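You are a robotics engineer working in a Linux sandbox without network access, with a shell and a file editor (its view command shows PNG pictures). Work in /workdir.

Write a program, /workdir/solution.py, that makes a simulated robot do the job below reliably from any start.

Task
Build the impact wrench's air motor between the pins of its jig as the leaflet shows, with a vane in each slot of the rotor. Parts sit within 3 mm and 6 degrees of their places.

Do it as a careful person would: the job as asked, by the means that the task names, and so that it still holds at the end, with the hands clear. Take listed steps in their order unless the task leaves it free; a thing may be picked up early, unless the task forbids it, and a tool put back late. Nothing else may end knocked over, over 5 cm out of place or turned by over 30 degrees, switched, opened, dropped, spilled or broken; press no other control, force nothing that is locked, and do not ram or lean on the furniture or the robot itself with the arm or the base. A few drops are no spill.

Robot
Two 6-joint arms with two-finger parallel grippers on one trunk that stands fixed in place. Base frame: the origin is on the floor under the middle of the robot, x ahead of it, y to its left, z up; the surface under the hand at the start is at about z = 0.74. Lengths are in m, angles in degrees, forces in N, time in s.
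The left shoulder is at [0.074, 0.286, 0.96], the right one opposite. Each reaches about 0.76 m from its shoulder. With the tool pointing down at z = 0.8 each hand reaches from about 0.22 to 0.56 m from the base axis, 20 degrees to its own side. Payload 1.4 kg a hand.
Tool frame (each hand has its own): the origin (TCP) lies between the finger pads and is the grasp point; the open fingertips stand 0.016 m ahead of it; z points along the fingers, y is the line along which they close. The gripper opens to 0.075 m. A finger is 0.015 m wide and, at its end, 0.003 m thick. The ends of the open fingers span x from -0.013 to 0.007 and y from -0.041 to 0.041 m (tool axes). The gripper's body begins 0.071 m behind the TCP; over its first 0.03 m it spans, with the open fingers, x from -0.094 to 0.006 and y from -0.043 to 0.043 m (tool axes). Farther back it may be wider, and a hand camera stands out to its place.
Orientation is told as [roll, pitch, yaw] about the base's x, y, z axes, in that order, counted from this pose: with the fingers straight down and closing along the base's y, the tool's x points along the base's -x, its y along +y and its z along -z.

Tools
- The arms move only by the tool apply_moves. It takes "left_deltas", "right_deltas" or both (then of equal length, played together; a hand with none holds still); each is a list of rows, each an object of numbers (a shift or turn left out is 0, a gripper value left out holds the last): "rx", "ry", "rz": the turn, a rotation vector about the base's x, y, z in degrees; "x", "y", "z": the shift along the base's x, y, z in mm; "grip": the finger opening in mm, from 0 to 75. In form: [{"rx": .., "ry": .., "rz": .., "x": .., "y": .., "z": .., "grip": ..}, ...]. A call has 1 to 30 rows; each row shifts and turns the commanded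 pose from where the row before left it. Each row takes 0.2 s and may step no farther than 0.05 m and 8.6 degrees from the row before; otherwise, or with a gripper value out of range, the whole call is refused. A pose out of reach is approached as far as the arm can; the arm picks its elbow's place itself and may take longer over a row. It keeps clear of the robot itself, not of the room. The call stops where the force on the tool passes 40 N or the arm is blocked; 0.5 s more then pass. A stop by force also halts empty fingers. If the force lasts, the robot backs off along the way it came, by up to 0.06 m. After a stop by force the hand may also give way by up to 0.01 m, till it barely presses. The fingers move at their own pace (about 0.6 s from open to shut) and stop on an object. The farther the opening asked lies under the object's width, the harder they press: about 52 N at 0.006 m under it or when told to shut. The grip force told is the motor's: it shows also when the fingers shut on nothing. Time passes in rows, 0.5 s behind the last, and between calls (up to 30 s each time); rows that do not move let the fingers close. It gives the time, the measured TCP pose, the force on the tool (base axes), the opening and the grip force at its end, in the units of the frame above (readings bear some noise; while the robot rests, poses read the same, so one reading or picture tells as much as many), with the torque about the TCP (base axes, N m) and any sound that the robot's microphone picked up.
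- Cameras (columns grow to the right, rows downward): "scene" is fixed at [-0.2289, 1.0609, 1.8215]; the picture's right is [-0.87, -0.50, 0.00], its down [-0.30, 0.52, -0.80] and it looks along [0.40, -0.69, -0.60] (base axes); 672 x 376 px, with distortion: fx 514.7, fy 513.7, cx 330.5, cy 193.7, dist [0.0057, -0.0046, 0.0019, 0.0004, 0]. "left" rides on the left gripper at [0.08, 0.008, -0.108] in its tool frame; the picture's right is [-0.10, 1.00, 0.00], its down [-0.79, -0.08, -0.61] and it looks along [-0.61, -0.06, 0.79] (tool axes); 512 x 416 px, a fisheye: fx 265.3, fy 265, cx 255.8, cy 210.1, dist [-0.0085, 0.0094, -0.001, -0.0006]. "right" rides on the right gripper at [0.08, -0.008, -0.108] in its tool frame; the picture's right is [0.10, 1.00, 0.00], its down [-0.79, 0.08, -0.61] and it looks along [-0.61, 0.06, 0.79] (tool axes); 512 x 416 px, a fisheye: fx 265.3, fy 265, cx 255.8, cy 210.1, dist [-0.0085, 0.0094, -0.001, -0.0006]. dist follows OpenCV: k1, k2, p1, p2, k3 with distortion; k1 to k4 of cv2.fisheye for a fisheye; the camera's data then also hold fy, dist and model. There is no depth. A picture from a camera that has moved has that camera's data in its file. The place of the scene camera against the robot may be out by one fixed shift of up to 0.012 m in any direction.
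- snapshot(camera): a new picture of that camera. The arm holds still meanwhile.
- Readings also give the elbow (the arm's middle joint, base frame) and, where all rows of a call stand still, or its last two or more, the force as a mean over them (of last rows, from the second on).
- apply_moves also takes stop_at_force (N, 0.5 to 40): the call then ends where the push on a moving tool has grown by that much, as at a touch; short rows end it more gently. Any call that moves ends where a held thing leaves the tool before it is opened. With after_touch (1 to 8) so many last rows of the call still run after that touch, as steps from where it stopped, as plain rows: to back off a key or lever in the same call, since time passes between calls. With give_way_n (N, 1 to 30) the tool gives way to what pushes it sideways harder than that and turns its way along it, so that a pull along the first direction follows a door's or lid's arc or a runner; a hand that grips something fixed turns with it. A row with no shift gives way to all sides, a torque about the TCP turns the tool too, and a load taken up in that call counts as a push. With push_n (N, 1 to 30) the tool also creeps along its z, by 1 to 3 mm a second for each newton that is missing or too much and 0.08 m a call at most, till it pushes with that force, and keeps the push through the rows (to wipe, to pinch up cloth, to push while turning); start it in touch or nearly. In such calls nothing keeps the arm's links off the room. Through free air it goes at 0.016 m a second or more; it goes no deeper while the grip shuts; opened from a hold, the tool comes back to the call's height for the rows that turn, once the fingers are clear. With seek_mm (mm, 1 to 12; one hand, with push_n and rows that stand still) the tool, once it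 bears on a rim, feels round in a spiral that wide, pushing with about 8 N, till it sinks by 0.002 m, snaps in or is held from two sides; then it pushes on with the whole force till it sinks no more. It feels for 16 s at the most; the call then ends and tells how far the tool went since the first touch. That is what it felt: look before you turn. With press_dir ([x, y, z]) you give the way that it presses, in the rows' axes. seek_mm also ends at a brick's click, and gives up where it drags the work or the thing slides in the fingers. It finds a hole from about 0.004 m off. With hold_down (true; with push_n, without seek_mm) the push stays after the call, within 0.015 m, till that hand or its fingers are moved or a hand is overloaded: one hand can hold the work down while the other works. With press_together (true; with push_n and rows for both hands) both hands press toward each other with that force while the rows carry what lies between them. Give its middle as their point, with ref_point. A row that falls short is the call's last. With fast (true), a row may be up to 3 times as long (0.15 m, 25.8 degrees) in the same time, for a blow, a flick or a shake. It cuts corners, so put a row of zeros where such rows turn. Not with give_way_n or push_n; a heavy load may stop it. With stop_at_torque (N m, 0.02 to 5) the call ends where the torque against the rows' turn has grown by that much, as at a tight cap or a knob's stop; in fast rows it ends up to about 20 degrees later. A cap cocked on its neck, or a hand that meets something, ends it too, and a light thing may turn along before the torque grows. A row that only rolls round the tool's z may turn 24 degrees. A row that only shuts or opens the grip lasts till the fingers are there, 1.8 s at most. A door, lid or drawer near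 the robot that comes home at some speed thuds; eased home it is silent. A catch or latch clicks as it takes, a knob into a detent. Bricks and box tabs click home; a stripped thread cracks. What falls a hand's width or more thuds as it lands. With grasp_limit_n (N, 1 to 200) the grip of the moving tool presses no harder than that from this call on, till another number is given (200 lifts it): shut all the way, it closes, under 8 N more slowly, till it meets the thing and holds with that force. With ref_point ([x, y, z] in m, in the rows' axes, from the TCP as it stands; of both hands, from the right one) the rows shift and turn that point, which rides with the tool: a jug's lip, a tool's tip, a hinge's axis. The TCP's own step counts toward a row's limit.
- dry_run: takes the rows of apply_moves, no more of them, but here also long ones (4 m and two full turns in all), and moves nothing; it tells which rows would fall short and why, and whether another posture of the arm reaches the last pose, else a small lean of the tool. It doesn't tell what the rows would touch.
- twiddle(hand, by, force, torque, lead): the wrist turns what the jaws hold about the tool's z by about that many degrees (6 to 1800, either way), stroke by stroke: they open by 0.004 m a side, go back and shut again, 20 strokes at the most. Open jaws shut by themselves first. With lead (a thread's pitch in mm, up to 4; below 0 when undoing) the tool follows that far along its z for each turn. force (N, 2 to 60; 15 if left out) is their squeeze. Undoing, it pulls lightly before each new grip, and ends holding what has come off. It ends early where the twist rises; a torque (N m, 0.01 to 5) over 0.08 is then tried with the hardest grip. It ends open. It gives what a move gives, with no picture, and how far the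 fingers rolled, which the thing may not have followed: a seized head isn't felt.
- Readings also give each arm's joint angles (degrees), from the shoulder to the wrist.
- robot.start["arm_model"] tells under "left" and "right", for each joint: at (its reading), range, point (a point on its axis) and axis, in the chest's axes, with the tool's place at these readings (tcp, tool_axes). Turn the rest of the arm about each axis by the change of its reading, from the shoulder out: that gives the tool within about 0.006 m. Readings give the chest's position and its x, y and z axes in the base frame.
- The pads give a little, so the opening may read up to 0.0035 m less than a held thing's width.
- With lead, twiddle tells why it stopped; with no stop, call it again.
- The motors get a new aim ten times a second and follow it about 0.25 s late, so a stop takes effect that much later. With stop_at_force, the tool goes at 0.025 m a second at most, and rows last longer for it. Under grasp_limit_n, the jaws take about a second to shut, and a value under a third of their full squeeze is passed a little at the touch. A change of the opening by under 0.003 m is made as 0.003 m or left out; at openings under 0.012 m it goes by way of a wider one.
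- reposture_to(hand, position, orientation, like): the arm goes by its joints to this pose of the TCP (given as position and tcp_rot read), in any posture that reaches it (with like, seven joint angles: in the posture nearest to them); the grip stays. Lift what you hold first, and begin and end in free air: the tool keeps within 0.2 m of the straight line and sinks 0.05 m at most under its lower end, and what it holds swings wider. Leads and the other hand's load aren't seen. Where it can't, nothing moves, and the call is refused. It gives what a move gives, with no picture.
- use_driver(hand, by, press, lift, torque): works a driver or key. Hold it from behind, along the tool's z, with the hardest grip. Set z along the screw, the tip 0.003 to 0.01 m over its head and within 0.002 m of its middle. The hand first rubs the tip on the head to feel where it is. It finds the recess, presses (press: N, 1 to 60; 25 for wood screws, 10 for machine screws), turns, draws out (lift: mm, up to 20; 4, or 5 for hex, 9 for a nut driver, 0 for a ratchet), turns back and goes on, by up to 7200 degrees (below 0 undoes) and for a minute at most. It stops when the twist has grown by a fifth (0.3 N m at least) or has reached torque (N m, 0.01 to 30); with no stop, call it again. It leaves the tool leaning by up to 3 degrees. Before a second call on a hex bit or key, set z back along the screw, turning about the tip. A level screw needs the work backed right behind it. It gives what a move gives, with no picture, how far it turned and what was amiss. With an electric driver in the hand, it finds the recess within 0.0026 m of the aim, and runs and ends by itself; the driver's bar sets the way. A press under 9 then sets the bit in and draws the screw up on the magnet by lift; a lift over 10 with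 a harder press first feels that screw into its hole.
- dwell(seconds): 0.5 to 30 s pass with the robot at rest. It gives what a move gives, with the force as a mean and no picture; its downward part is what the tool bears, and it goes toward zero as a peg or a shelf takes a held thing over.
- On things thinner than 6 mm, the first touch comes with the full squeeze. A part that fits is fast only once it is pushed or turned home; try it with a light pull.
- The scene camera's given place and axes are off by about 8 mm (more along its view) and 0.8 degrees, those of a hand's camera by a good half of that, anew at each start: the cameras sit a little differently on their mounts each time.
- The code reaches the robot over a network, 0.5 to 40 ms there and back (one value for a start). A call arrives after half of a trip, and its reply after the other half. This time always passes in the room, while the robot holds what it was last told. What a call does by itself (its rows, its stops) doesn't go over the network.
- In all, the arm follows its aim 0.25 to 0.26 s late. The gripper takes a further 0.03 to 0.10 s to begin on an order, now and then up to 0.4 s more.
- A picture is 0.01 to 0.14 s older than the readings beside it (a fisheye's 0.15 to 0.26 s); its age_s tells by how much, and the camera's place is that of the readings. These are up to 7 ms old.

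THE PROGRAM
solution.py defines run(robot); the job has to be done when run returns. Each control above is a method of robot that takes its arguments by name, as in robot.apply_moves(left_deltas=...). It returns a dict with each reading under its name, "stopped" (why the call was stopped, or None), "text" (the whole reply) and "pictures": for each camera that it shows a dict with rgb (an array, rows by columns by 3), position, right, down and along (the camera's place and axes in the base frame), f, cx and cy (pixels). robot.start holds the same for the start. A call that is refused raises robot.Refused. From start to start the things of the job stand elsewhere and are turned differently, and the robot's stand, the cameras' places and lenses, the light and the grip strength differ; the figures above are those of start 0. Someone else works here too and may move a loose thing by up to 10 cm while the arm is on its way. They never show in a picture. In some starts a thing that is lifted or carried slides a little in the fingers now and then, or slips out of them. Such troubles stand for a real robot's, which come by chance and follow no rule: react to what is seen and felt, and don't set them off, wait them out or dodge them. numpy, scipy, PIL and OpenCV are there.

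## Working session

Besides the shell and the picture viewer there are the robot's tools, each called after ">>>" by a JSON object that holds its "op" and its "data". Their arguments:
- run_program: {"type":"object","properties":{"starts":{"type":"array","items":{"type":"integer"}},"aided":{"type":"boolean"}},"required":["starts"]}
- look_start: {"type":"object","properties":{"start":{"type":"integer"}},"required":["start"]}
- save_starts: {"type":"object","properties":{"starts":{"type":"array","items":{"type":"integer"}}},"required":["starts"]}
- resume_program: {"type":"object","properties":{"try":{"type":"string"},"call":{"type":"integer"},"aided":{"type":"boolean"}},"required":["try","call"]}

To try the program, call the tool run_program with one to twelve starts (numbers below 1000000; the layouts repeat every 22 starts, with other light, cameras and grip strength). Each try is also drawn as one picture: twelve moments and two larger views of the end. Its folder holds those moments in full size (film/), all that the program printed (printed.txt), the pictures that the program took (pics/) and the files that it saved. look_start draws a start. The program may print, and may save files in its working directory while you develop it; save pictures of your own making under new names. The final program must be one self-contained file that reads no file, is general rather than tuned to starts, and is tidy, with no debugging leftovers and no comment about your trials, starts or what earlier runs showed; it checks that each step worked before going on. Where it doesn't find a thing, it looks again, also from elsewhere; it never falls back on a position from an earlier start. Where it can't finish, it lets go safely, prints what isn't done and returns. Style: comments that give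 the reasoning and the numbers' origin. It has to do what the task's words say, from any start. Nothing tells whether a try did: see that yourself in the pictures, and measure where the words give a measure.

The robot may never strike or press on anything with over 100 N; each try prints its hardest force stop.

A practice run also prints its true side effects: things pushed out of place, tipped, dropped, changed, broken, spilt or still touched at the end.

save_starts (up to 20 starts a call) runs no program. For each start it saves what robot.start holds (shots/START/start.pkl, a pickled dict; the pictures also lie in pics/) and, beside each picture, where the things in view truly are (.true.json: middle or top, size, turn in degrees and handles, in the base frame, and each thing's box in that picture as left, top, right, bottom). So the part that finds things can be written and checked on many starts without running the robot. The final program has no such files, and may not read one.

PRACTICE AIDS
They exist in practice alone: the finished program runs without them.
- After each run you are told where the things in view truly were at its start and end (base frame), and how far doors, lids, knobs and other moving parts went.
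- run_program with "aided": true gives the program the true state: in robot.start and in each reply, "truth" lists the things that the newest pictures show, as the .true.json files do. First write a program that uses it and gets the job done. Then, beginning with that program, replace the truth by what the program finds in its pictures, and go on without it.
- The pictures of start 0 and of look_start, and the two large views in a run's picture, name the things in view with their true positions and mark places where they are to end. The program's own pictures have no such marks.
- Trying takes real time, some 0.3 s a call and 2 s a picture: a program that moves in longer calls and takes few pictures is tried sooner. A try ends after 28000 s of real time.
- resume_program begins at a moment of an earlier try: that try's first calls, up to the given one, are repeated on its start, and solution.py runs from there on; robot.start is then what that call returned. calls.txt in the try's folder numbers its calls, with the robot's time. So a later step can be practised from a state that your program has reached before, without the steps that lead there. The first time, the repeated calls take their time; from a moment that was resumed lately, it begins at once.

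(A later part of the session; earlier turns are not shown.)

```bash
cd /workdir && cat src/70_bench.py src/60_find.py
```

```text
# ---------------------------------------------------------------- what the robot knows of the bench

ON_BLACK = Jig.SEAT + 12
ON_CYLINDER = ON_BLACK + Cylinder.HEIGHT


class Thing:
    """`pose` is where it was last seen, in the room. While a hand holds it, `grip` is its pose in the tool frame.
    `seat` is a part's place in the jig or a vane's in the rack; while it sits there, that is its `holder`."""

    def __init__(self, shape, seat=None, holder=None):
        self.shape, self.seat, self.holder = shape, seat, holder
        self.pose = self.grip = self.last = None

    def lose(self, where=None):
        """Its place is no longer known; the last one tells where to look first."""
        self.last, self.pose, self.grip = where or self.pose or self.last, None, None


def play_in_grip(thing):
    """The covariance of a held thing's pose in the tool frame. The pads centre it and square it;
    it may slide along them, swing about the line between them, and a round thing may roll."""
    if isinstance(thing.shape, Vane):  # seen edge on, only its sliding lengthwise can be told
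        return covariance([0.1, 0.4, 0.1, 0.5, 0.1, 0.3]) + along(3 * thing.grip.R[:, 2], np.zeros(3))
    return covariance([3, 0.4, 3, 0.5, 4, 0.5]) + along(np.zeros(3), 4 * thing.grip.R[:, 2])


class Bench:
    # Where each arm looks over the table from: the distance from its waist, the heading toward
    # the robot's middle, the height and the lean. The leaflet stays clear of the hand at that height.
    LOOKOUTS = [(320, 10, 240, 0), (440, 8, 230, 10), (450, 33, 220, 10), (370, 38, 230, 3)]
    OTHERWISE = [(0, 0), (25, 6), (15, -7)]  # each new survey looks from a little elsewhere: nearer, and aside

    def __init__(self, robot):
        self.robot, self.calibration = robot, Calibration()
        self.arms = [Arm(robot, side, self.calibration) for side in ("left", "right")]
        self.jig, self.leaflet, self.rack = Thing(Jig()), Thing(Leaflet()), Thing(Rack())
        self.black, self.cylinder = Thing(BlackPlate(), EZ * Jig.SEAT), Thing(Cylinder(), EZ * ON_BLACK)
        self.rotor, self.bronze = Thing(Rotor(), EZ * ON_BLACK), Thing(BronzePlate(), EZ * ON_CYLINDER)
        self.vanes = [Thing(Vane(), slot, self.rack) for slot in Rack.SLOTS]  # those not yet in the rotor
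        self.overview, self.table, self.surveys = [], None, 0

    @property
    def things(self):
        return [self.jig, self.leaflet, self.rack, self.bronze, self.black, self.cylinder, self.rotor] + self.vanes

    def known(self, *but):
        """The (shape, pose) of the things that stand at known places."""
        return [(thing.shape, thing.pose) for thing in self.things if thing.pose and not thing.grip and thing not in but]

    def travel(self, arm, pose):
        for other in self.arms:
            if other is not arm:
                other.park()
        arm.travel(pose)

    def picture(self, arm):
        arm.take_readings(self.robot.dwell(seconds=0.5))  # a picture is up to 0.26 s old
        return self.robot.snapshot(camera=arm.side)["pictures"][arm.side]

    def look(self, arm, load_free=True):
        """Takes a picture. That shows where the tool truly is, if the jig is in it, and how a held thing
        sits in the hand, if that hangs free of other things' edges."""
        view = View(self.picture(arm))
        expected = self.calibration.true(arm, arm.reading)
        tool, carried = arm.correction @ expected, [(Hand(arm.opening), Pose())]
        if arm.held and load_free:
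            view.place(Pose(), arm.mount, carried)
            self.measure_grip(view, arm.held, [(shape, tool.inv() @ pose) for shape, pose in self.known()])
        if arm.held:
            carried.append((arm.held.shape, arm.held.grip))
        view.place(tool, arm.mount, carried)
        if arm.travelled or np.hypot(*tool.p[:2]) < 60:  # from afar, the jig tells a small step less well than the joints do
            self.sight_jig(view, arm, arm.reading, carried, 8 if arm.travelled else 4)
        arm.correction = view.tool @ expected.inv()
        arm.slack = view.tool.minus(self.calibration.true(arm, arm.aim))
        arm.travelled = False
        return view

    def sight_jig(self, view, arm, reading, carried, error):
        """Corrects a view's pose, which may be off by `error` mm, by the jig in it, or else by the cylinder that sits in that."""
        spread = [error, error, error, error / 5, error / 5, error / 5]
        for anchor in [self.jig] + [self.cylinder] * (self.cylinder.holder is self.jig):
            pose = anchor.pose
            found = search(view, anchor.shape, [pose], spread, self.known(anchor), pixels_for(view, pose.p, 1.5 * error))
            view.anchored = found.score > SEEN and found.count > 100
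            if view.anchored:
                if arm.travelled and anchor is self.jig:
                    self.calibration.learn(arm, reading, found)
                view.place(pose @ found.pose.inv() @ view.tool, arm.mount, carried)
                return

    def measure_grip(self, view, thing, others):
        spread = play_in_grip(thing)
        found = fit(view, thing.shape, thing.grip, spread, others)
        if found.score < CLEARLY and thing.shape.SYMMETRY:
            swung = [Pose(EZ * PAD, turn(EY * angle)) @ Pose(-EZ * PAD) @ thing.grip for angle in range(-40, 41, 10)]
            anew = locate(view, thing.shape, swung, spread, others, 24, within=15)
            if anew.score * min(anew.count, found.count) > (found.score + 0.08) * found.count:
                found = anew
        if found.score > SEEN:
            thing.grip = found.pose

    def see(self, view, thing, error=5.0, within=15.0):
        """Finds a thing anew within about `error` mm and `within` degrees of its last place; tells whether it was there."""
        if thing is self.jig:
            return view.anchored
        if thing.holder is self.jig:
            return self.see_seated(view, thing, within)
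        if thing.holder is self.rack:  # a vane alone is too small and too like its neighbours
            return self.see(view, self.rack, error) and self.see_racked(view, thing)
        racked = [vane for vane in self.vanes if vane.holder is thing]
        shape, pose = Rack([vane.seat for vane in racked]) if racked else thing.shape, thing.pose
        spread = [error, error, error / 2, 1, 1, 4]
        if pose.tilt > 10:  # one picture doesn't tell how far off a fallen thing is, nor how it slopes along the line of sight
            sight, shape = unit(pose @ (EZ * shape.HEIGHT / 2) - view.pose.p), fallen(shape)
            spread = covariance([error] * 3 + [0.1] * 3) - along(0.9999 * error * sight, np.zeros(3))
            spread += along(np.zeros(3), 5 * sight) + along(np.zeros(3), 5 * pose.R[:, 2])
        others, radius = self.known(thing, *racked), pixels_for(view, pose.p, 1.5 * error)
        found = locate(view, shape, [pose], spread, others, radius, within)
        if shape.SYMMETRY:  # the outline alone may slip where a face mirrors the dark hand
            found = best([found, search(view, shape, [pose], spread, others, radius, keep=4)])
        if found.score < STILL_THERE or found.count < 30:
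            return False
        self.note(thing, found.pose)
        return True

    def note(self, thing, pose):
        thing.pose = pose
        for vane in self.vanes:
            if vane.holder is thing:
                vane.pose = pose @ Pose(vane.seat)

    def see_seated(self, view, thing, within=180):
        """Tells whether a part is at its place in the jig."""
        pose, spread, others = upright(thing.seat, thing.pose.yaw if thing.pose else 0), [1, 1, 0.4, 0.2, 0.2, 4], self.known(thing)
        # In the stack, rims lie close to each other, and a search by the outline may slip to a neighbour's.
        found = best([fit(view, thing.shape, pose, spread, others),
                      locate(view, thing.shape, [pose], spread, others, pixels_for(view, pose.p, 4.5), within)])
        if found.score < SEEN or found.count < 30 or np.linalg.norm(found.pose.p - thing.seat) > 2.5:
            return False
        thing.pose, thing.holder = found.pose, self.jig
        return True

    def see_racked(self, view, vane):
        """Tells whether a vane may be in its slot of the rack. Seen edge on, it only shows its place sideways."""
        pose = vane.pose
        found = search(view, vane.shape, [pose], [1, 1, 0.7, 0.5, 0.5, 1], self.known(vane), pixels_for(view, pose.p, 3))
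        if found.score > STILL_THERE:
            vane.pose = pose @ Pose(EY * (pose.inv() @ found.pose.p))
        return found.score > 0.15 or found.count < 30  # most empty slots score less

    def survey(self):
        """Looks over the table with both hands, and learns the arms' errors from the jig in these pictures."""
        shots, (back, aside) = [], self.OTHERWISE[self.surveys % len(self.OTHERWISE)]
        self.surveys += 1
        for arm in self.arms:
            for distance, inward, height, lean in self.LOOKOUTS:
                yaw = -(inward + aside) * arm.outward
                place = arm.chain.points[0] * [1, 1, 0] + (distance - back) * level(yaw) + EZ * (TABLE + height)
                self.travel(arm, self.calibration.true(arm, arm.within_reach(Pose(place, attitude(yaw, lean)))))
                if arm.opening < OPEN - 2:
                    arm.fingers(OPEN)
                shots.append((arm, self.picture(arm), arm.reading))
            if arm.mount is arm.told_mount:
                found = best(measure_mount(picture, arm.told_mount) for _, picture, _ in shots[-2:])
                if found.score < CLEARLY:
                    raise Trouble(f"the {arm.side} camera doesn't show its fingers")
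                arm.mount = found.pose
        carried = [(Hand(OPEN), Pose())]
        views = [(View(picture), arm, reading) for arm, picture, reading in shots]
        place = lambda view, arm, reading: view.place(self.calibration.true(arm, reading), arm.mount, carried)
        if not self.jig.pose:
            for shot in views:
                place(*shot)
            found = best(find_jig(view) for view, _, _ in views[1:3] + views[5:7])
            if found.score < SEEN:
                raise Trouble("the jig is not to be found")
            self.calibration.base = upright(found.pose.p * [1, 1, 0], found.pose.yaw).inv() @ self.calibration.base
            self.jig.pose = Pose()
        for shot in sorted(views, key=lambda shot: np.linalg.norm(self.calibration.true(*shot[1:]).p)):
            place(*shot)
            self.sight_jig(*shot, carried, 25)
        for shot in views:
            place(*shot)
        self.overview = [view for view, _, _ in views]
        self.table = Plan(self.overview, *WORK_AREA, 10, [], not_table)
        loose = [thing for thing in self.things[2:] if thing.holder is not self.jig]
        for thing in loose:
            thing.lose()
        for thing in [self.leaflet] * (not self.leaflet.pose) + loose:
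            if thing not in self.vanes and not self.find(thing):  # the vanes are found with their rack
                raise Trouble(f"the {thing.shape.NAME} is not to be found")

    def find(self, thing):
        """Looks for a thing in the overview and, where that leaves a doubt, from close up."""
        finder, known, last = FINDERS[type(thing.shape)], self.known(thing), thing.last
        spots, found = likely_spots(self.overview, thing.shape, known), Fit(Pose())
        if thing is self.rack and last:
            spots.insert(0, last)
        if thing is self.rotor:  # likeliest in its rack, or near where it last was
            hole = self.rack.pose @ Pose(np.r_[Rack.HOLE, Rack.HEIGHT])
            spots = [hole] + sorted(spots, key=lambda spot: np.linalg.norm((spot.p - (last or hole).p)[:2]))[:4]
        for spot in spots:
            middle = spot.p + EZ * 15
            clear = [view for view in self.overview
                     if view.shows(view.pixels(middle), 20) and not hidden(middle[None], view.pose.p, view.hand, 5)[0]]
            clear.sort(key=lambda view: np.linalg.norm(view.pose.p - middle))
            found = best([found] + [finder(view, thing.shape, spot, known) for view in clear[:3]])
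            if found.score > CLEARLY:
                break
        if found.score < CLEARLY and thing is not self.leaflet:
            found = self.find_close_up(thing, spots[thing is self.rotor:], found)
        if found.score < SEEN:
            return False
        # With few vanes left the rack's ends look alike, but nobody turns it round.
        reversed_ = thing is self.rack and last and abs(wrap(found.pose.yaw - last.yaw)) > 90
        self.note(thing, found.pose @ upright((0, 0, 0), 180) if reversed_ else found.pose)
        return True

    def find_close_up(self, thing, spots, guess):
        """Goes from place to place. A part that has fallen on the jig or the rack leaves no blob, so these are searched too."""
        finder, known = FINDERS[type(thing.shape)], self.known(thing)
        places = [[guess.pose]] * bool(guess.score > SEEN) + [[spot] for spot in spots]
        if thing is not self.rack:
            on_rack = [self.rack.pose @ Pose((x, y, 0)) for y in (55, 5, -45) for x in (-23, 23)]
            places += [[Pose()], on_rack] if thing is self.rotor else [[Pose()]]
        if thing.last:
            places.sort(key=lambda place: np.linalg.norm((place[0].p - thing.last.p)[:2]) + 60 * all(place[0] is not spot for spot in spots))
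        for place in places:
            middle = np.mean([spot.p for spot in place], axis=0)
            views = [self.inspect(middle)]
            found = finder(views[0], thing.shape, place[0], known)
            found.score *= rests(thing.shape, found.pose, known)
            if found.score < CLEARLY and thing is not self.rack:
                for _ in range(2):
                    views.append(self.inspect(middle, views))
                found = best(find_fallen(views, thing.shape, spot, known) for spot in place)
            if found.score > SEEN:
                return found
        return Fit(Pose())

    def free_spots(self, radius, near, count):
        """Places on the table with nothing within `radius`, well apart, the nearest to a point first."""
        steps = np.arange(-radius, radius + 1, Plan.CELL)
        points = self.table.points * [1, 1, 0]
        taken = ~self.table.seen | (self.table.marked > 0.5)
        free = cv2.filter2D(taken.astype(np.float32), -1, (np.hypot(*np.meshgrid(steps, steps)) <= radius).astype(np.float32)) < 8
        for shape, pose in self.known():
            free &= shape.gap(pose.inv() @ (points + EZ * 3)) > radius
        points, spots = points[free], []
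        while len(points) and len(spots) < count:
            spots.append(points[np.linalg.norm(points - near, axis=1).argmin()])
            points = points[np.linalg.norm(points - spots[-1], axis=1) > 45]
        return spots

    def inspect(self, point, before=()):
        """A view of a place on the table from as near as is safe, and from another side than those before."""
        yaws, leans, back, aside = (grid.ravel() for grid in np.meshgrid(range(-100, 101, 10), range(0, 51, 10), (0, 40, 110), (-40, 0, 40)))
        R = attitude(yaws, leans)
        p = point * [1, 1, 0] + EZ * (OVER_ALL + 18) + back[:, None] * (attitude(yaws, 0) @ EX) + aside[:, None] * R[..., 1]
        sights = heading((point - p - R @ self.arms[0].mount.p).T)
        apart = np.min([np.abs(wrap(sights - heading(point - view.pose.p))) for view in before] + [60 + 0 * yaws], axis=0)
        merits = np.array([self.ease(arm, p, R, [OPEN], [0], self.known()) for arm in self.arms])
        merits += 0.7 * apart - 0.2 * leans - 0.1 * np.abs(yaws) - 0.15 * back - 0.2 * np.abs(aside)
        if merits.max() == -np.inf:
            raise Trouble("a place on the table is out of reach")
        side, choice = np.unravel_index(merits.argmax(), merits.shape)
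        self.travel(self.arms[side], Pose(p[choice], R[choice]))
        return self.look(self.arms[side])

    def ease(self, arm, p, R, openings, lifts, obstacles):
        """How well each of many tool poses suits: -inf if a joint or something around forbids it.
        The joints must also allow the poses that lie higher by `lifts`."""
        room = np.min([arm.chain.room(self.calibration.joints(arm, p + EZ * lift, R)) for lift in lifts], axis=0)
        ease, usable = np.full(len(p), -np.inf), np.flatnonzero(room > 3)
        hands = [Hand(opening, whole=True) for opening in openings]
        for first in range(0, len(usable), 200):  # a few at a time, to spare memory
            some = usable[first:first + 200]
            ease[some] = np.minimum(room[some], 15) + np.min([self.leeway(hand, p[some], R[some], obstacles) for hand in hands], axis=0)
        for pose in arm.failed_at:
            ease -= 25 * (np.linalg.norm(p - pose.p, axis=1) < 50) * (np.linalg.norm(turn_of(R @ pose.R.T), axis=1) < 8)
        return ease

    def leeway(self, hand, p, R, obstacles):
        """Rates how clear of everything a hand is at each of these poses."""
        points = hand.points @ R.transpose(0, 2, 1) + p[:, None]
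        gap = (points[..., 2] * np.where(hand.points[:, 2] > 0, 3, 1)).min(1)  # the tips may come close to the table
        around = np.vstack([pose @ shape.points for shape, pose in obstacles])
        around = around[np.linalg.norm(around[:, None] - p[None, ::7], axis=2).min(1) < 200]
        gap = np.minimum(gap, hand.gap((around - p[:, None]) @ R).min(1, initial=np.inf))
        for shape, pose in obstacles:
            gap = np.minimum(gap, shape.gap(pose.inv() @ points).min(1) - (3 if isinstance(shape, Leaflet) else 0))
        # Other things on the bench are not modelled: the hand's bulk should keep above them.
        bulk = points[:, hand.points[:, 2] < -30]
        risk = (self.table.at(self.table.marked, bulk) * np.clip(55 - bulk[..., 2], 0, 20)).max(1)
        return np.where(gap > 1, 3 * np.minimum(gap, 5) - 0.5 * risk, -np.inf)

# ---------------------------------------------------------------- finding the things
# The colours' bounds (see View.colours) lie between the green table's and the things', in any light.

# Shares of a shape's edges that must be there. True fits reach 0.55 to 0.85, the best false one
# of a wide search hardly 0.4, and a fit to the place that a thing has left 0.3 at the most.
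STILL_THERE, SEEN, CLEARLY = 0.35, 0.42, 0.56
WORK_AREA = (-320, -340), (460, 760)  # corner and size: all that the arms reach around the jig


def not_table(red, blue, light):
    return (red > 0.1) | (blue > 0.12) | (light < -0.7)


def wood(red, blue, light):
    return (red > 0.06) & (red - blue > 0.15)  # wide, since a bright picture clips its red


def jig_blue(red, blue, light):
    return blue - 0.5 * red > 0.15


def colour_at(view, points):
    return np.median(view.sample(view.colours, view.pixels(points)), axis=0)


def trusted(found, count):
    """A fit of fewer edges than this may be chance."""
    return found if found.count >= count else Fit(found.pose)


def find_jig(view):
    """Before the jig is known, the room's frame is the robot's."""
    spots = Plan([view], (280, -250), (440, 560), 6, [], jig_blue).spots(Jig(), range(-40, 41, 10), 3)
    return best(trusted(search(view, Jig(), [spot.moved(by=EZ * yaw) for yaw in (-7, 0, 7)], [20, 20, 12, 3, 3, 20]), 150)
                for spot in spots)


def likely_spots(views, shape, known):
    """Where on the table a blob has about this shape's size and is not yet accounted for."""
    if isinstance(shape, Leaflet):
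        return [Pose(EX * 120)]
    if isinstance(shape, Rack):
        return Plan(views, *WORK_AREA, shape.HEIGHT, known, wood).spots(shape, range(0, 180, 6), 5)
    if isinstance(shape, Ring):
        return Plan(views, *WORK_AREA, 0.9 * shape.HEIGHT, known, not_table).spots(shape, [0], 6)
    # The rotor mirrors the table, so its blob may be fainter than many others.
    return [spot for spot in Plan(views, *WORK_AREA, 24, known, not_table).spots(shape, [0], 14)
            if clearance(spot.p[None] + EZ * 18, known) > 4]


def clearance(points, known):
    return min(shape.gap(pose.inv() @ points).min() for shape, pose in known)


def find_leaflet(view, shape, spot, known):
    poses = [spot.moved(EX * x, EZ * yaw) for x in (-45, -15, 15, 45) for yaw in (-6, 0, 6)]
    found = trusted(search(view, shape, poses, [15, 0.1, 0.1, 0.1, 0.1, 4], known, keep=1), 60)
    return Fit(upright(found.pose.p * EX, found.pose.yaw), found.score, found.count)


def right_shade(view, shape, pose):
    """The two end plates are of one size, but the black one is darker than the table and the bronze one is not."""
    if not isinstance(shape, (BlackPlate, BronzePlate)):
        return True
    return (colour_at(view, pose @ arc(20, shape.HEIGHT)[:, :3])[2] < -0.12) == isinstance(shape, BlackPlate)


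def find_ring(view, shape, spot, known):
    found = locate(view, shape, [spot], [15, 15, 3, 1, 1, 30], known, pixels_for(view, spot.p, 16))
    return trusted(found, 130) if right_shade(view, shape, found.pose) else Fit(found.pose)


def find_rack(view, shape, spot, known):
    poses = [spot.moved(by=EZ * yaw) for yaw in (-5, 0, 5)]
    found = trusted(search(view, shape, poses, [15, 15, 3, 1, 1, 8], known, pixels_for(view, spot.p, 20)), 100)
    quarters = [rectangle(*sorted((10 * a, 46 * a)), *sorted((15 * b, 76 * b)), shape.HEIGHT) for a in (-1, 1) for b in (-1, 1)]
    if not all(wood(*colour_at(view, found.pose @ quarter[:, :3])) for quarter in quarters):
        return Fit(found.pose)
    # Both ends have the same outline; the vanes, redder than the wood, tell them apart.
    redness = lambda pose: sum(colour_at(view, pose @ line((x, y, 22), (x, y, 42))[:, :3])[0] for x, y, _ in shape.SLOTS)
    return Fit(max((found.pose @ upright((0, 0, 0), yaw) for yaw in (0, 180)), key=redness), found.score, found.count)


def find_standing_rotor(view, shape, spot, known):
    """In the rack's hole, or on its stub."""
    pose = upright(np.r_[spot.p[:2], max(spot.p[2], shape.STUB)])
    return trusted(locate(view, shape, [pose], [12, 12, 3, 1.5, 1.5, 30], known, pixels_for(view, spot.p, 22)), 150)


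def grain(views, middle, count):
    """The few directions, level or sloping, along which most edges near a point run in all these views."""
    steps = np.arange(-18, 19, 1.5)
    points = middle + np.stack(np.meshgrid(steps, steps, [0, 10]), -1).reshape(-1, 3)
    ways, slopes = np.meshgrid(np.arange(-88, 92, 4), np.arange(-40, 41, 5), indexing="ij")
    directions = (attitude(ways.ravel(), slopes.ravel()) @ -EX).reshape(ways.shape + (3,))
    votes = 0
    for view in views:
        change = np.column_stack([view.sample(slope, view.pixels(points)).mean(1) for slope in view.slopes])
        weight = np.minimum(np.linalg.norm(change, axis=1), 15)
        # Seen from the camera, a direction along its line of sight would fit every edge.
        seen = unit(directions - (directions @ unit(middle - view.pose.p))[..., None] * unit(middle - view.pose.p))
        votes = votes + np.log(np.exp(-0.5 * (seen @ unit(view.per_mm(points, change)).T / 0.07) ** 2) @ weight + 1)
    peaks = np.argwhere(votes == cv2.dilate(votes, np.ones((7, 7))))
    return directions[tuple(peaks[np.argsort(-votes[tuple(peaks.T)])[:count]].T)]


def resting_poses(views, shape, point):
    """The poses in which a thing may have come to rest around a point of the table, or of something on it."""
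    if isinstance(shape, Rotor):
        axes = [end * axis for axis in grain(views, point + EZ * shape.RADIUS, 2) for end in (1, -1)]
        turns = [turn_onto(EZ, axis) @ turn(EZ * spin) for axis in axes + [EZ] for spin in (0, 15, 30, 45)]
    else:
        turns = [np.eye(3)] + [turn(tilt * level(way)) for tilt in (15, 30, 45) for way in np.arange(0, 360, 900 / tilt)]
    if isinstance(shape, Cylinder):  # its ends are alike: the one toward the robot is taken for the top; it rolls onto its thick wall
        turns += [turn(EZ * way) @ turn(EX * 90) for way in range(-180, 0, 10)]
    return [on_table(shape, Pose(point, R) @ Pose(-EZ * shape.HEIGHT / 2)).moved(EZ * point[2]) for R in turns]


def fallen(shape):
    """A fallen ring's faces mirror other things than an upright one's, so its outline may have edges of any kind."""
    if not isinstance(shape, Ring):
        return shape
    return Only(shape, lambda eye: np.c_[shape.outline(eye)[:, :6], np.full(len(shape.outline(eye)), ANY)])


def rests(shape, pose, known):
    """Whether a thing at this pose touches something and its core is sunk into nothing, as far as a first sighting tells."""
    points = pose @ shape.points
    core = 0.7 * points + 0.3 * points.mean(0)
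    gap = lambda some: min(clearance(some, known), some[:, 2].min())
    return gap(points) < 8 and gap(core) > -4


def find_fallen(views, shape, spot, known):
    """A thing that may lie or lean any way, also on another one. That takes views from several sides."""
    heights = np.arange(0, 90, 2.0)
    around = spot.p * [1, 1, 0] + heights[:, None] * EZ
    top = heights[np.min([other.gap(pose.inv() @ around) for other, pose in known], axis=0) < 20].max(initial=0) - 18
    rough, spread, middle = fallen(shape), [15, 15, 8, 8, 8, 8], Pose(EZ * shape.HEIGHT / 2)

    def judged(pose):
        """Each view gets a fit of its own. Only the rotor's ends tell which way round it lies, so they count extra."""
        pose = fit(views, shape, pose, spread, known, (3, 2.5, 2)).pose
        parts = [shape, Only(shape, shape.ends) if isinstance(shape, Rotor) else rough]
        fits = [[fit(view, part, pose, [1] * 6, known, (2, 1.2)) for view in views] for part in parts]
        score = np.mean([sum(one.score * one.count for one in some) / (sum(one.count for one in some) + 8) for some in fits])
        return Fit(pose, score * (rests(shape, pose, known) and right_shade(views[0], shape, pose)))

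    def best_near(poses, count):
        starts = ranked([slide_in_views(views, rough, pose) for pose in poses], 16)
        poses = [found.pose for found in ranked([fit(views, rough, start.pose, spread, known, (5, 4, 3, 2.5)) for start in starts], count)]
        if isinstance(shape, Ring):
            poses = [turned for pose in poses[:2] for view in views for turned in spin_to_marks(view, shape, pose, known, keep=1)]
        else:
            poses += [pose @ Pose(EZ * shape.HEIGHT, turn(EX * 180)) for pose in poses]
        return best(judged(pose) for pose in poses)

    found = best_near([pose for height in np.arange(0, max(top, 0) + 12, 20)
                       for pose in resting_poses(views, shape, spot.p * [1, 1, 0] + EZ * height)], 4)
    for _ in range(2 if found.score > 0.3 else 0):  # a fit stops at the first edges that it meets; a nudge may lead on to the right ones
        nudged = [found.pose @ middle @ Pose(R=turn(angle * axis)) @ middle.inv() for axis in (EX, EY, EZ) for angle in (-8, 8)]
        found = best([found, best_near(nudged, 2)])
    return found


FINDERS = {Leaflet: find_leaflet, BlackPlate: find_ring, BronzePlate: find_ring, Cylinder: find_ring,
           Rack: find_rack, Rotor: find_standing_rotor}


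def along_slot(pose):
    """Points on the rotor's top, three abreast and 0.1 mm apart, in the slot along its x: from where even
    a vane that has slid right out lies, to just past the cylinder's wall."""
    wall = Cylinder.BORE + Cylinder.BORE_AT[1] * np.cos(np.radians(pose.yaw))
    radii = np.arange(13, wall + 1.2, 0.1)
    return radii, pose @ np.array([[(r, y, Rotor.HEIGHT) for y in (-0.6, 0, 0.6)] for r in radii])


def slot_shows(view, pose, known):
    points = along_slot(pose)[1][::5, 1]
    return view.shows(view.pixels(points)).all() and not hidden(points + EZ * 0.5, view.pose.p, view.hand + known, 0.4).any()


def vane_off_hub(view, pose):
    """How far the vane in that slot has slid out from the hub, going by where its red ends; None if the slot is empty.
    Deep shadow may be as red as a vane, so a fifth of the lightness is added: that gives under 0.12, or over 0.33."""
    radii, points = along_slot(pose)
    red, _, light = view.sample(view.colours, view.pixels(points[radii < 16.5].reshape(-1, 3))).T
    if np.percentile(red, 65) + 0.2 * np.median(light) < 0.22:
        return None
    redness = view.sample(view.rgb, view.pixels(points)).mean(1) @ [1, -1, 0]
    fall = (redness[:-10] - redness[10:]) * (radii[5:-5] > 16.8)
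    return radii[5 + fall.argmax()] - Rotor.SLOT_R - 2 * Vane.HALF_X
```

```bash
cd /workdir && cat src/50_arm.py; ls runs/044_start333; tail -5 runs/044_start333/printed.txt; ls runs/044_start333/pics | head -100 | tr '\n' ' '
```

```text
# ---------------------------------------------------------------- moving an arm
# The room's frame is the jig's: the origin lies on the table under its middle, x points away from its label.

class Trouble(Exception):
    """A step did not work out; whoever started it looks again and tries anew."""


FINGERS_DOWN = np.diag([-1.0, 1.0, -1.0])
TABLE = 740.0  # height in the base frame
OPEN = 75.0
PAD = 11.0  # the middle of the pads' ends lies this far ahead of the TCP
OVER_ALL = 100.0  # loads travel this high: the pins and the rotor's shaft end 86 mm above the table


def attitude(yaw, lean):
    """The tool with its fingers closing level. They lean by `lean` from straight down toward the heading `yaw`."""
    angles = np.stack(np.broadcast_arrays(-np.asarray(lean, float), yaw), -1)
    return Rotation.from_euler("yz", angles, degrees=True).as_matrix() @ FINGERS_DOWN


class Calibration:
    """Tells where the tools truly are from where they are read, and learns that from sightings of the jig.

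    Offsets of the joints and a sag under gravity explain the readings' error to about 1 mm and 0.25 degrees;
    the rest is play. They are kept in a Kalman filter, with the place of the robot's base.
    """
    BASE = [25, 25, 4, 0.3, 0.3, 3]
    ARM = [1.5, 1.5, 1.5, 3, 2.5, 1] + [0.7] * 3 + [1, 1, 1, 0.25, 0.25, 0.25]  # offsets, sag, the hand on its flange
    PLAY = np.diag([1.3, 1.3, 1.3, 0.25, 0.25, 0.25]) ** 2

    def __init__(self):
        self.base = Pose(-EZ * TABLE)
        self.covariance = np.diag(self.BASE + 2 * self.ARM) ** 2
        self.values = np.zeros(len(self.covariance))

    def parts(self, arm, values):
        """The base's pose, the arm's offsets and sags, and the hand's pose on its flange."""
        offsets, sag, flange = np.split(values[6:].reshape(2, -1)[int(arm.side == "right")], [6, 9])
        return self.base.moved(values[:3], values[3:6]), offsets, sag, Pose(flange[:3], turn(flange[3:]))

    def error(self, arm, reading, values):
        """The error as two factors: the true pose is first @ reading @ second."""
        base, offsets, sag, flange = self.parts(arm, values)
        joints = arm.chain.inverse(reading.p, reading.R)
        tool, points, axes = arm.chain.forward(joints)
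        levers = (np.cross(tool @ [-20, 0, -90] - points[1:4], -EZ) * axes[1:4]).sum(1) / [300, 300, 100]
        bent = arm.chain.forward(joints + offsets + np.r_[0, sag * levers, 0, 0])[0]
        return base @ bent @ tool.inv(), flange

    def joints(self, arm, p, R):
        """The joints' readings for many tool poses in the room, with the sag as it is over the jig."""
        base, offsets, sag, _ = self.parts(arm, self.values)
        return arm.chain.inverse(base.inv() @ p, base.R.T @ R) - offsets - np.r_[0, sag * [1.4, 0.8, 0.4], 0, 0]

    def true(self, arm, reading, values=None):
        first, second = self.error(arm, reading, self.values if values is None else values)
        return first @ reading @ second

    def reading_for(self, arm, pose):
        reading = self.base.inv() @ pose
        for _ in range(3):
            first, second = self.error(arm, reading, self.values)
            reading = first.inv() @ pose @ second.inv()
        return reading

    def slopes(self, arm, reading):
        """How the jig would seem to move with each of the values."""
        back = self.true(arm, reading).inv()
        return np.column_stack([(self.true(arm, reading, self.values + 0.01 * step) @ back).minus(Pose()) / 0.01
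                                for step in np.eye(len(self.values))])

    def learn(self, arm, reading, jig):
        slopes = self.slopes(arm, reading)
        miss = jig.pose.minus(Pose())
        spread = slopes @ self.covariance @ slopes.T + self.PLAY + np.linalg.inv(jig.information + 1e-3 * np.eye(6))
        # A sighting far from all that was seen before tells more about the moment than about the arm.
        spread *= max(1.0, miss @ np.linalg.solve(spread, miss) / 20)
        gain = self.covariance @ slopes.T @ np.linalg.inv(spread)
        self.values = self.values - gain @ miss
        self.covariance = self.covariance - gain @ slopes @ self.covariance


class Arm:
    def __init__(self, robot, side, calibration):
        self.robot, self.side, self.calibration = robot, side, calibration
        self.outward = 1 if side == "left" else -1
        start = robot.start
        self.chain = Chain(start["arm_model"][side], Pose(1000 * np.array(start["chest position"]), np.transpose(start["chest axes"])))
        self.held, self.squeezed = None, 0.0  # the thing between the fingers, and the opening as they shut on it
        self.take_readings(start)
        self.aim = self.reading  # what the arm was last told, in the terms of its readings
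        self.slack = np.zeros(6)  # how far the last picture showed the tool from where that should put it
        self.told_mount = self.mount = self.reading.inv() @ View(start["pictures"][side]).told
        self.correction = Pose()  # from the calibration's pose of the tool to the one last seen
        self.travelled = True
        self.failed_at = []  # the tool's poses where a step went wrong; other ways are tried first from then on

    def take_readings(self, reply):
        rotation = Rotation.from_euler("xyz", reply[self.side + "_tcp_rot"], degrees=True).as_matrix() @ FINGERS_DOWN
        self.reading = Pose(1000 * np.array(reply[self.side + "_position"]), rotation)
        self.opening = 1000 * reply[self.side + "_grip_width"]
        self.force = np.array(reply[self.side + "_contact_force"])
        if reply.get("stopped"):
            self.aim = self.reading  # the robot goes on from where the tool is
        if self.held and self.opening < self.squeezed / 2:
            thing, self.held = self.held, None
            thing.lose(self.calibration.true(self, self.reading) @ thing.grip)
            raise Trouble(f"the {thing.shape.NAME} has slipped from the fingers")

    @property
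    def goal(self):
        """Where the tool should be, going by what it was told."""
        return self.calibration.true(self, self.aim).moved(self.slack[:3], self.slack[3:])

    def play(self, rows):
        for first in range(0, len(rows), 30):
            reply = self.robot.apply_moves(**{self.side + "_deltas": rows[first:first + 30]})
            self.take_readings(reply)
            if reply["stopped"]:
                raise Trouble(f"the {self.side} arm was stopped ({reply['stopped']})")

    def follow(self, aims, pace, turning=6.0):
        """Goes through these aims by rows of at most `pace` mm and `turning` degrees."""
        rows = []
        for aim in aims:
            step = aim.minus(self.aim)
            for left in range(int(max(np.linalg.norm(step[:3]) / pace, np.linalg.norm(step[3:]) / turning)) + 1, 0, -1):
                row = (aim.minus(self.aim) / left).round(1)  # the robot takes rows in tenths
                rows.append(dict(zip(("x", "y", "z", "rx", "ry", "rz"), row.tolist())))
                self.aim = self.aim.moved(row[:3], row[3:])
        self.play(rows)

    def aim_for(self, pose):
        return self.calibration.reading_for(self, pose.moved(-self.slack[:3], -self.slack[3:]))

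    def move(self, *poses, pace=10.0, turning=6.0):
        """A short way through poses in the room."""
        self.follow([self.aim_for(pose) for pose in poses], pace, turning)

    def come_down(self, pose):
        """Friction and backlash leave each joint up to 0.3 degrees behind, which swallows a small step.
        So a fine move goes by way of a pose above, from which each joint arrives from the same side each time."""
        aim = self.aim_for(pose)
        joints = self.chain.inverse(aim.p + EZ * 10, aim.R)
        swung = self.chain.forward(joints + [0.6, -0.6, -0.2, 0.7, 1.6, -1.5])[0]  # sideways these cancel at the TCP
        self.follow([swung, aim], pace=4)

    def fingers(self, opening):
        self.play([{"grip": float(np.clip(opening, 0, OPEN))}])

    def lowest(self, pose):
        """The height of the lowest point of the hand and its load."""
        points = Hand(self.opening).points
        if self.held:
            points = np.vstack([points, self.held.grip @ self.held.shape.points])
        return (pose @ points)[:, 2].min()

    def within_reach(self, aim, margin=0.5, elbow=Chain.LEAST_ELBOW):
        """An aim in free air, drawn toward the arm's waist till the joints have this margin and the elbow this bend."""
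        inward = unit((self.chain.points[0] - aim.p) * [1, 1, 0])
        shifts = np.outer(np.arange(0, 150, 3.0), inward)
        joints = self.chain.inverse(aim.p + shifts, np.tile(aim.R, (len(shifts), 1, 1)))
        lack = np.maximum(margin - self.chain.room(joints), elbow - joints[:, 2]).clip(0)
        return aim.moved(shifts[lack.round().argmin()])

    def travel(self, pose):
        """Up, across over everything on the table, and down to a pose."""
        start = self.goal
        self.slack, self.correction, self.travelled = np.zeros(6), Pose(), True
        high = lambda at: at.moved(EZ * max(0.0, OVER_ALL - self.lowest(at)))
        first, last = (self.within_reach(self.aim_for(high(at))) for at in (start, pose))
        ends = [self.chain.inverse(aim.p, aim.R) for aim in (first, last)]
        count = int(max(np.linalg.norm(last.p - first.p) / 28, np.abs(ends[1] - ends[0]).max() / 6)) + 1
        across = []
        for share in np.arange(count + 1) / count:
            # Turning as the joints would keeps them within their ranges.
            aim = Pose(first.p + share * (last.p - first.p), self.chain.forward(ends[0] + share * (ends[1] - ends[0]))[0].R)
            # On the move, an elbow that is nearly straight overshoots to its end.
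            across.append(self.within_reach(self.aim_for(high(self.calibration.true(self, aim))), 4, 48))
        self.follow([first, *across, last, self.aim_for(pose)], pace=30, turning=8)
        # In free air the tool trails its aim by 3 mm at most. More shows that a row fell short, and the robot went on from there.
        for most in (4, 4, 12):
            if np.abs(self.reading.minus(self.aim) * [1, 1, 1, 2, 2, 2]).max() < most:
                return
            self.aim = self.reading
            self.move(pose)
        raise Trouble(f"the {self.side} arm doesn't get to where it is to go")

    def park(self):
        """Out of the other arm's way, beside its own shoulder."""
        pose = self.calibration.true(self, Pose([260, 400 * self.outward, TABLE + 250], attitude(20 * self.outward, 0)))
        if np.linalg.norm(pose.p - self.goal.p) > 60:
            self.travel(pose)
calls.txt
ck0.pkl
ck136.pkl
ck195.pkl
ck208.pkl
ck244.pkl
ck26.pkl
ck286.pkl
ck330.pkl
ck381.pkl
ck421.pkl
ck458.pkl
ck493.pkl
ck519.pkl
ck545.pkl
ck571.pkl
ck597.pkl
ck61.pkl
ck623.pkl
ck649.pkl
ck65.pkl
ck98.pkl
film
film.png
log.txt
pics
printed.txt
solution.py
truth.pkl
views.pkl
571 a vane is not to be found; looking again
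597 a vane is not to be found; looking again
623 a vane is not to be found; looking again
649 a vane is not to be found; looking again
650 not done: vane, bronze end plate
000_left.json 000_left.png 000_right.json 000_right.png 000_scene.json 000_scene.png 005_left.json 005_left.png 008_left.json 008_left.png 012_left.json 012_left.png 015_left.json 015_left.png 020_right.json 020_right.png 024_right.json 024_right.png 027_right.json 027_right.png 031_right.json 031_right.png 038_left.json 038_left.png 041_left.json 041_left.png 045_left.json 045_left.png 051_left.json 051_left.png 054_left.json 054_left.png 058_left.json 058_left.png 061_left.json 061_left.png 065_left.json 065_left.png 069_left.json 069_left.png 073_left.json 073_left.png 078_left.json 078_left.png 080_left.json 080_left.png 084_left.json 084_left.png 088_left.json 088_left.png 091_left.json 091_left.png 095_left.json 095_left.png 098_left.json 098_left.png 102_left.json 102_left.png 107_right.json 107_right.png 110_right.json 110_right.png 114_right.json 114_right.png 117_right.json 117_right.png 123_left.json 123_left.png 127_left.json 127_left.png 130_left.json 130_left.png 133_left.json 133_left.png 139_left.json 139_left.png 142_left.json 142_left.png 146_left.json 146_left.png 149_left.json 149_left.png 152_left.json 152_left.png 156_left.json 156_left.png 160_left.json 160_left.png 166_right.json 166_right.png 169_right.json 169_right.png 172_right.json 172_right.png 176_right.json 176_right.png 181_right.json 181_right.png 184_right.json 184_right.png 
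```

```bash
cd /workdir && sed -n 200,215p runs/044_start333/calls.txt | cut -c1-300; grep -n "208\]" runs/044_start333/log.txt | cut -c1-600; ls runs/044_start333/pics | grep -E "^(20[0-9]|21[0-9])" | grep png; cat dev/show.py; cat src/25_parts.py | sed -n 150,251p
```

```text
200 307.3 s apply_moves
201 308.4 s dwell
202 308.4 s snapshot
203 310.5 s apply_moves
204 311.5 s dwell
205 311.5 s snapshot
206 312.6 s apply_moves
207 314.6 s apply_moves
208 316.8 s apply_moves
209 317.9 s dwell
210 317.9 s snapshot
211 324.8 s apply_moves
212 329.9 s apply_moves
213 330.9 s dwell
214 330.9 s snapshot
215 336.1 s apply_moves
171:[208] STOP/SOUND apply_moves stopped in row 6 (right hand): the held thing left the tool; the commanded pose is now the measured one []
172:[208] PRINT the vane has slipped from the fingers; looking again
173:[208] STEP ['vane'] 7 doubt
200_right.png
204_right.png
207_right.png
210_right.png
213_right.png
216_right.png
# show.py run cols size which [zoom] : overlays of looks. which: comma list of call numbers or a:b ; zoom: class name to crop round
exec(open('/workdir/dev/common.py').read())
def load_view(rec):
    v=View(rec['pic']); T=[(globals()[n](),Pose(*p) if p else None,Pose(*g) if g else None) for n,p,g in rec['things']]
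    v.place(Pose(*rec['tool']),Pose(*rec['mount']),[(Hand(rec['opening']),Pose())]+[(s,g) for s,p,g in T if g]); v.T=T
    return v
def draw(v,size,zoom=None,marks=True):
    items=[]; crop=[0,0,512,416]; hand=v.hand; known=[(s,p) for s,p,g in v.T if p and not g]; pts=[]
    for s,p,g in v.T:
        if g: v.hand=hand[:1]; e=placed(visible_edges(v,s,v.tool@g,known),v.tool@g); v.hand=hand
        elif p: e=placed(visible_edges(v,s,p,[k for k in known if k[0] is not s]),p)
        else: continue
        if len(e):
            items.append(e)
            if zoom and (type(s).__name__ in zoom.split('+') or 'held' in zoom and g): pts.append(v.pixels(e[:,:3]))
    if zoom and zoom[0].isdigit(): crop=[int(x) for x in zoom.split(',')]
    elif pts:
        a=np.vstack(pts); c=(a.min(0)+a.max(0))/2; r=np.ptp(a,axis=0).max()/2+15
        crop=[*np.maximum(c-r,0).astype(int),*np.minimum(c+r,[512,416]).astype(int)]
    return overlay(v,items if marks else [],size,crop)
if __name__=='__main__':
    ims=[]
    for run in sys.argv[1].split(','):
        V=pickle.load(open(glob.glob(f'/workdir/runs/*{run}/views.pkl')[-1],'rb')); w=sys.argv[4]
        ns=[n for n in V if int(w.split(':')[0])<=n<=int(w.split(':')[1])] if ':' in w else [int(x) for x in w.split(',')]
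        for n in ns:
            im=draw(load_view(V[n]),int(sys.argv[3]),sys.argv[5] if len(sys.argv)>5 and sys.argv[5]!='-' else None,len(sys.argv)<7); cv2.putText(im,f'{run[-6:]}:{n}',(4,14),0,.5,(0,255,255),1); ims.append(im)
    sheet(ims,int(sys.argv[2]),'/workdir/tmp/a.png')
        return np.zeros((0, 7))

    def marks(self, eye):
        return np.vstack([super().marks(eye), arc(self.BORE, self.HEIGHT - 0.5, DARK, centre=self.BORE_AT),
                          arc(self.BORE, 0, BRIGHT, centre=self.BORE_AT)])


class Rotor(Shape):
    """The origin is under the slotted body; the stub hangs below it, the splined shaft stands on it."""
    NAME, SYMMETRY = "rotor", 60
    RADIUS, HEIGHT, SLOT_R, SLOT_HALF = 18.0, 40.0, 6.4, 1.85
    SHAFT_R, SHAFT_TOP, STUB_R, STUB = 5.0, 60.6, 4.5, 11.0

    def __init__(self):
        self.solids = [Round(self.RADIUS, 0, self.HEIGHT), Round(self.SHAFT_R, 0, self.SHAFT_TOP),
                       Round(self.STUB_R, -self.STUB, 0)]

    def ends(self, eye):
        return np.vstack([flanks(self.SHAFT_R - 0.3, self.HEIGHT, self.SHAFT_TOP, eye), arc(self.SHAFT_R, self.SHAFT_TOP, step=1.5),
                          flanks(self.STUB_R, -self.STUB, 0, eye), arc(self.STUB_R, -self.STUB, step=1.5)])

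    def rims(self):
        return off_slots(np.vstack([arc(self.RADIUS, self.HEIGHT), arc(self.RADIUS, 0)]), 6, self.SLOT_HALF)

    def outline(self, eye):
        return np.vstack([self.rims(), flanks(self.RADIUS, 0, self.HEIGHT, eye), self.ends(eye)])

    def edges(self, eye):
        """Without the flanks: they mirror what is behind them, and the nearest slot would be taken for them."""
        return np.vstack([self.rims(), self.ends(eye), self.marks(eye)])

    def marks(self, eye):
        r, y, z = self.SLOT_R, self.SLOT_HALF, self.HEIGHT
        x = np.sqrt(self.RADIUS ** 2 - y ** 2)
        mouth = lambda height: [(x, y, height), (r, y, height), (r, -y, height), (x, -y, height)]
        # An end face shows its slots the less, the more glancing the view; the lower one lies in the shade.
        slot = [line((x, y, 0), (x, y, z), ANY), line((x, -y, z), (x, -y, 0), ANY)]
        steepness = self.steepness(eye)
        if steepness > 0.2:
            slot.append(path(mouth(z), DARK, max(1.2, 0.22 / steepness ** 2)))
        elif unit(eye)[2] < -0.4:
            slot.append(path(mouth(0)[::-1], ANY, 4))
        slots = spun(np.vstack(slot), range(0, 360, 60))
        # A slot seen from the side is too narrow to show both of its edges.
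        aslant = (unit(slots[:, :2]) * unit(eye[:2] - slots[:, :2])).sum(1) < 0.35
        return slots[~(aslant & (np.abs(slots[:, 5]) > 0.5))]


class Vane(Shape):
    """Wide along x, thin along y."""
    NAME = "vane"
    HALF_X, HALF_Y, HEIGHT = 5.5, 1.5, 40.0

    def __init__(self):
        self.solids = [block(-self.HALF_X, self.HALF_X, -self.HALF_Y, self.HALF_Y, 0, self.HEIGHT)]

    def edges(self, eye):
        return box_outline((self.HALF_X, self.HALF_Y, self.HEIGHT), eye, RED, 1.2)


def box_outline(size, eye, kind, step):
    """The edges of a box (half length, half width, height) at which a seen face meets an unseen one."""
    half, middle = np.array(size) * [1, 1, 0.5], EZ * size[2] / 2
    seen = lambda normal: normal @ (eye - middle) > np.abs(normal) @ half
    out = []
    for front in np.vstack([np.eye(3), -np.eye(3)]):
        for back in np.vstack([np.eye(3), -np.eye(3)]):
            if front @ back == 0 and seen(front) and not seen(back):
                along = np.cross(front, back)
                out.append(line(middle + (front + back - along) * half, middle + (front + back + along) * half, kind, step))
    return np.vstack(out)


class Rack(Shape):
    """The wooden block: six slots that hold a vane each, wide along x, and a hole for the rotor's stub.
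    With `vanes`, the vanes in these slots count as part of it."""
    NAME = "rack"
    HALF_X, HALF_Y, HEIGHT, HOLE = 52.0, 82.0, 18.0, (0.0, 48.0)
    SLOTS = [np.array([x, y, 4.0]) for x in (35, 0, -35) for y in (-62, -17)]

    def __init__(self, vanes=()):
        self.vanes = vanes
        self.solids = [block(-self.HALF_X, self.HALF_X, -self.HALF_Y, self.HALF_Y, 0, self.HEIGHT)]
        self.solids += [Hull(Vane().solids[0].corners + slot) for slot in vanes]

    def edges(self, eye):
        top = rectangle(-self.HALF_X, self.HALF_X, -self.HALF_Y, self.HALF_Y, self.HEIGHT, BRIGHT, 4)
        near = np.cross(top[:, 3:6], eye - top[:, :3])[:, 2] < 0
        vanes = [placed(Vane().edges(eye - slot), Pose(slot))[::2] for slot in self.vanes]
        return np.vstack([box_outline((self.HALF_X, self.HALF_Y, self.HEIGHT), eye, RED, 4), top[near], *vanes])


class Leaflet(Shape):
    """The card behind the jig, which leans back by 27 degrees. Others stand in a row with it, so it is
    taken as a long wall; the origin lies on its front foot."""
    NAME = "leaflet"

    def __init__(self):
        self.solids = [Hull([(x, y, z) for x, z in ((0, 0), (135, 265), (150, 0)) for y in (-450, 650)])]

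    def edges(self, eye):
        return line(EY * 170, EY * -110, NOT_GREEN, 3)
```

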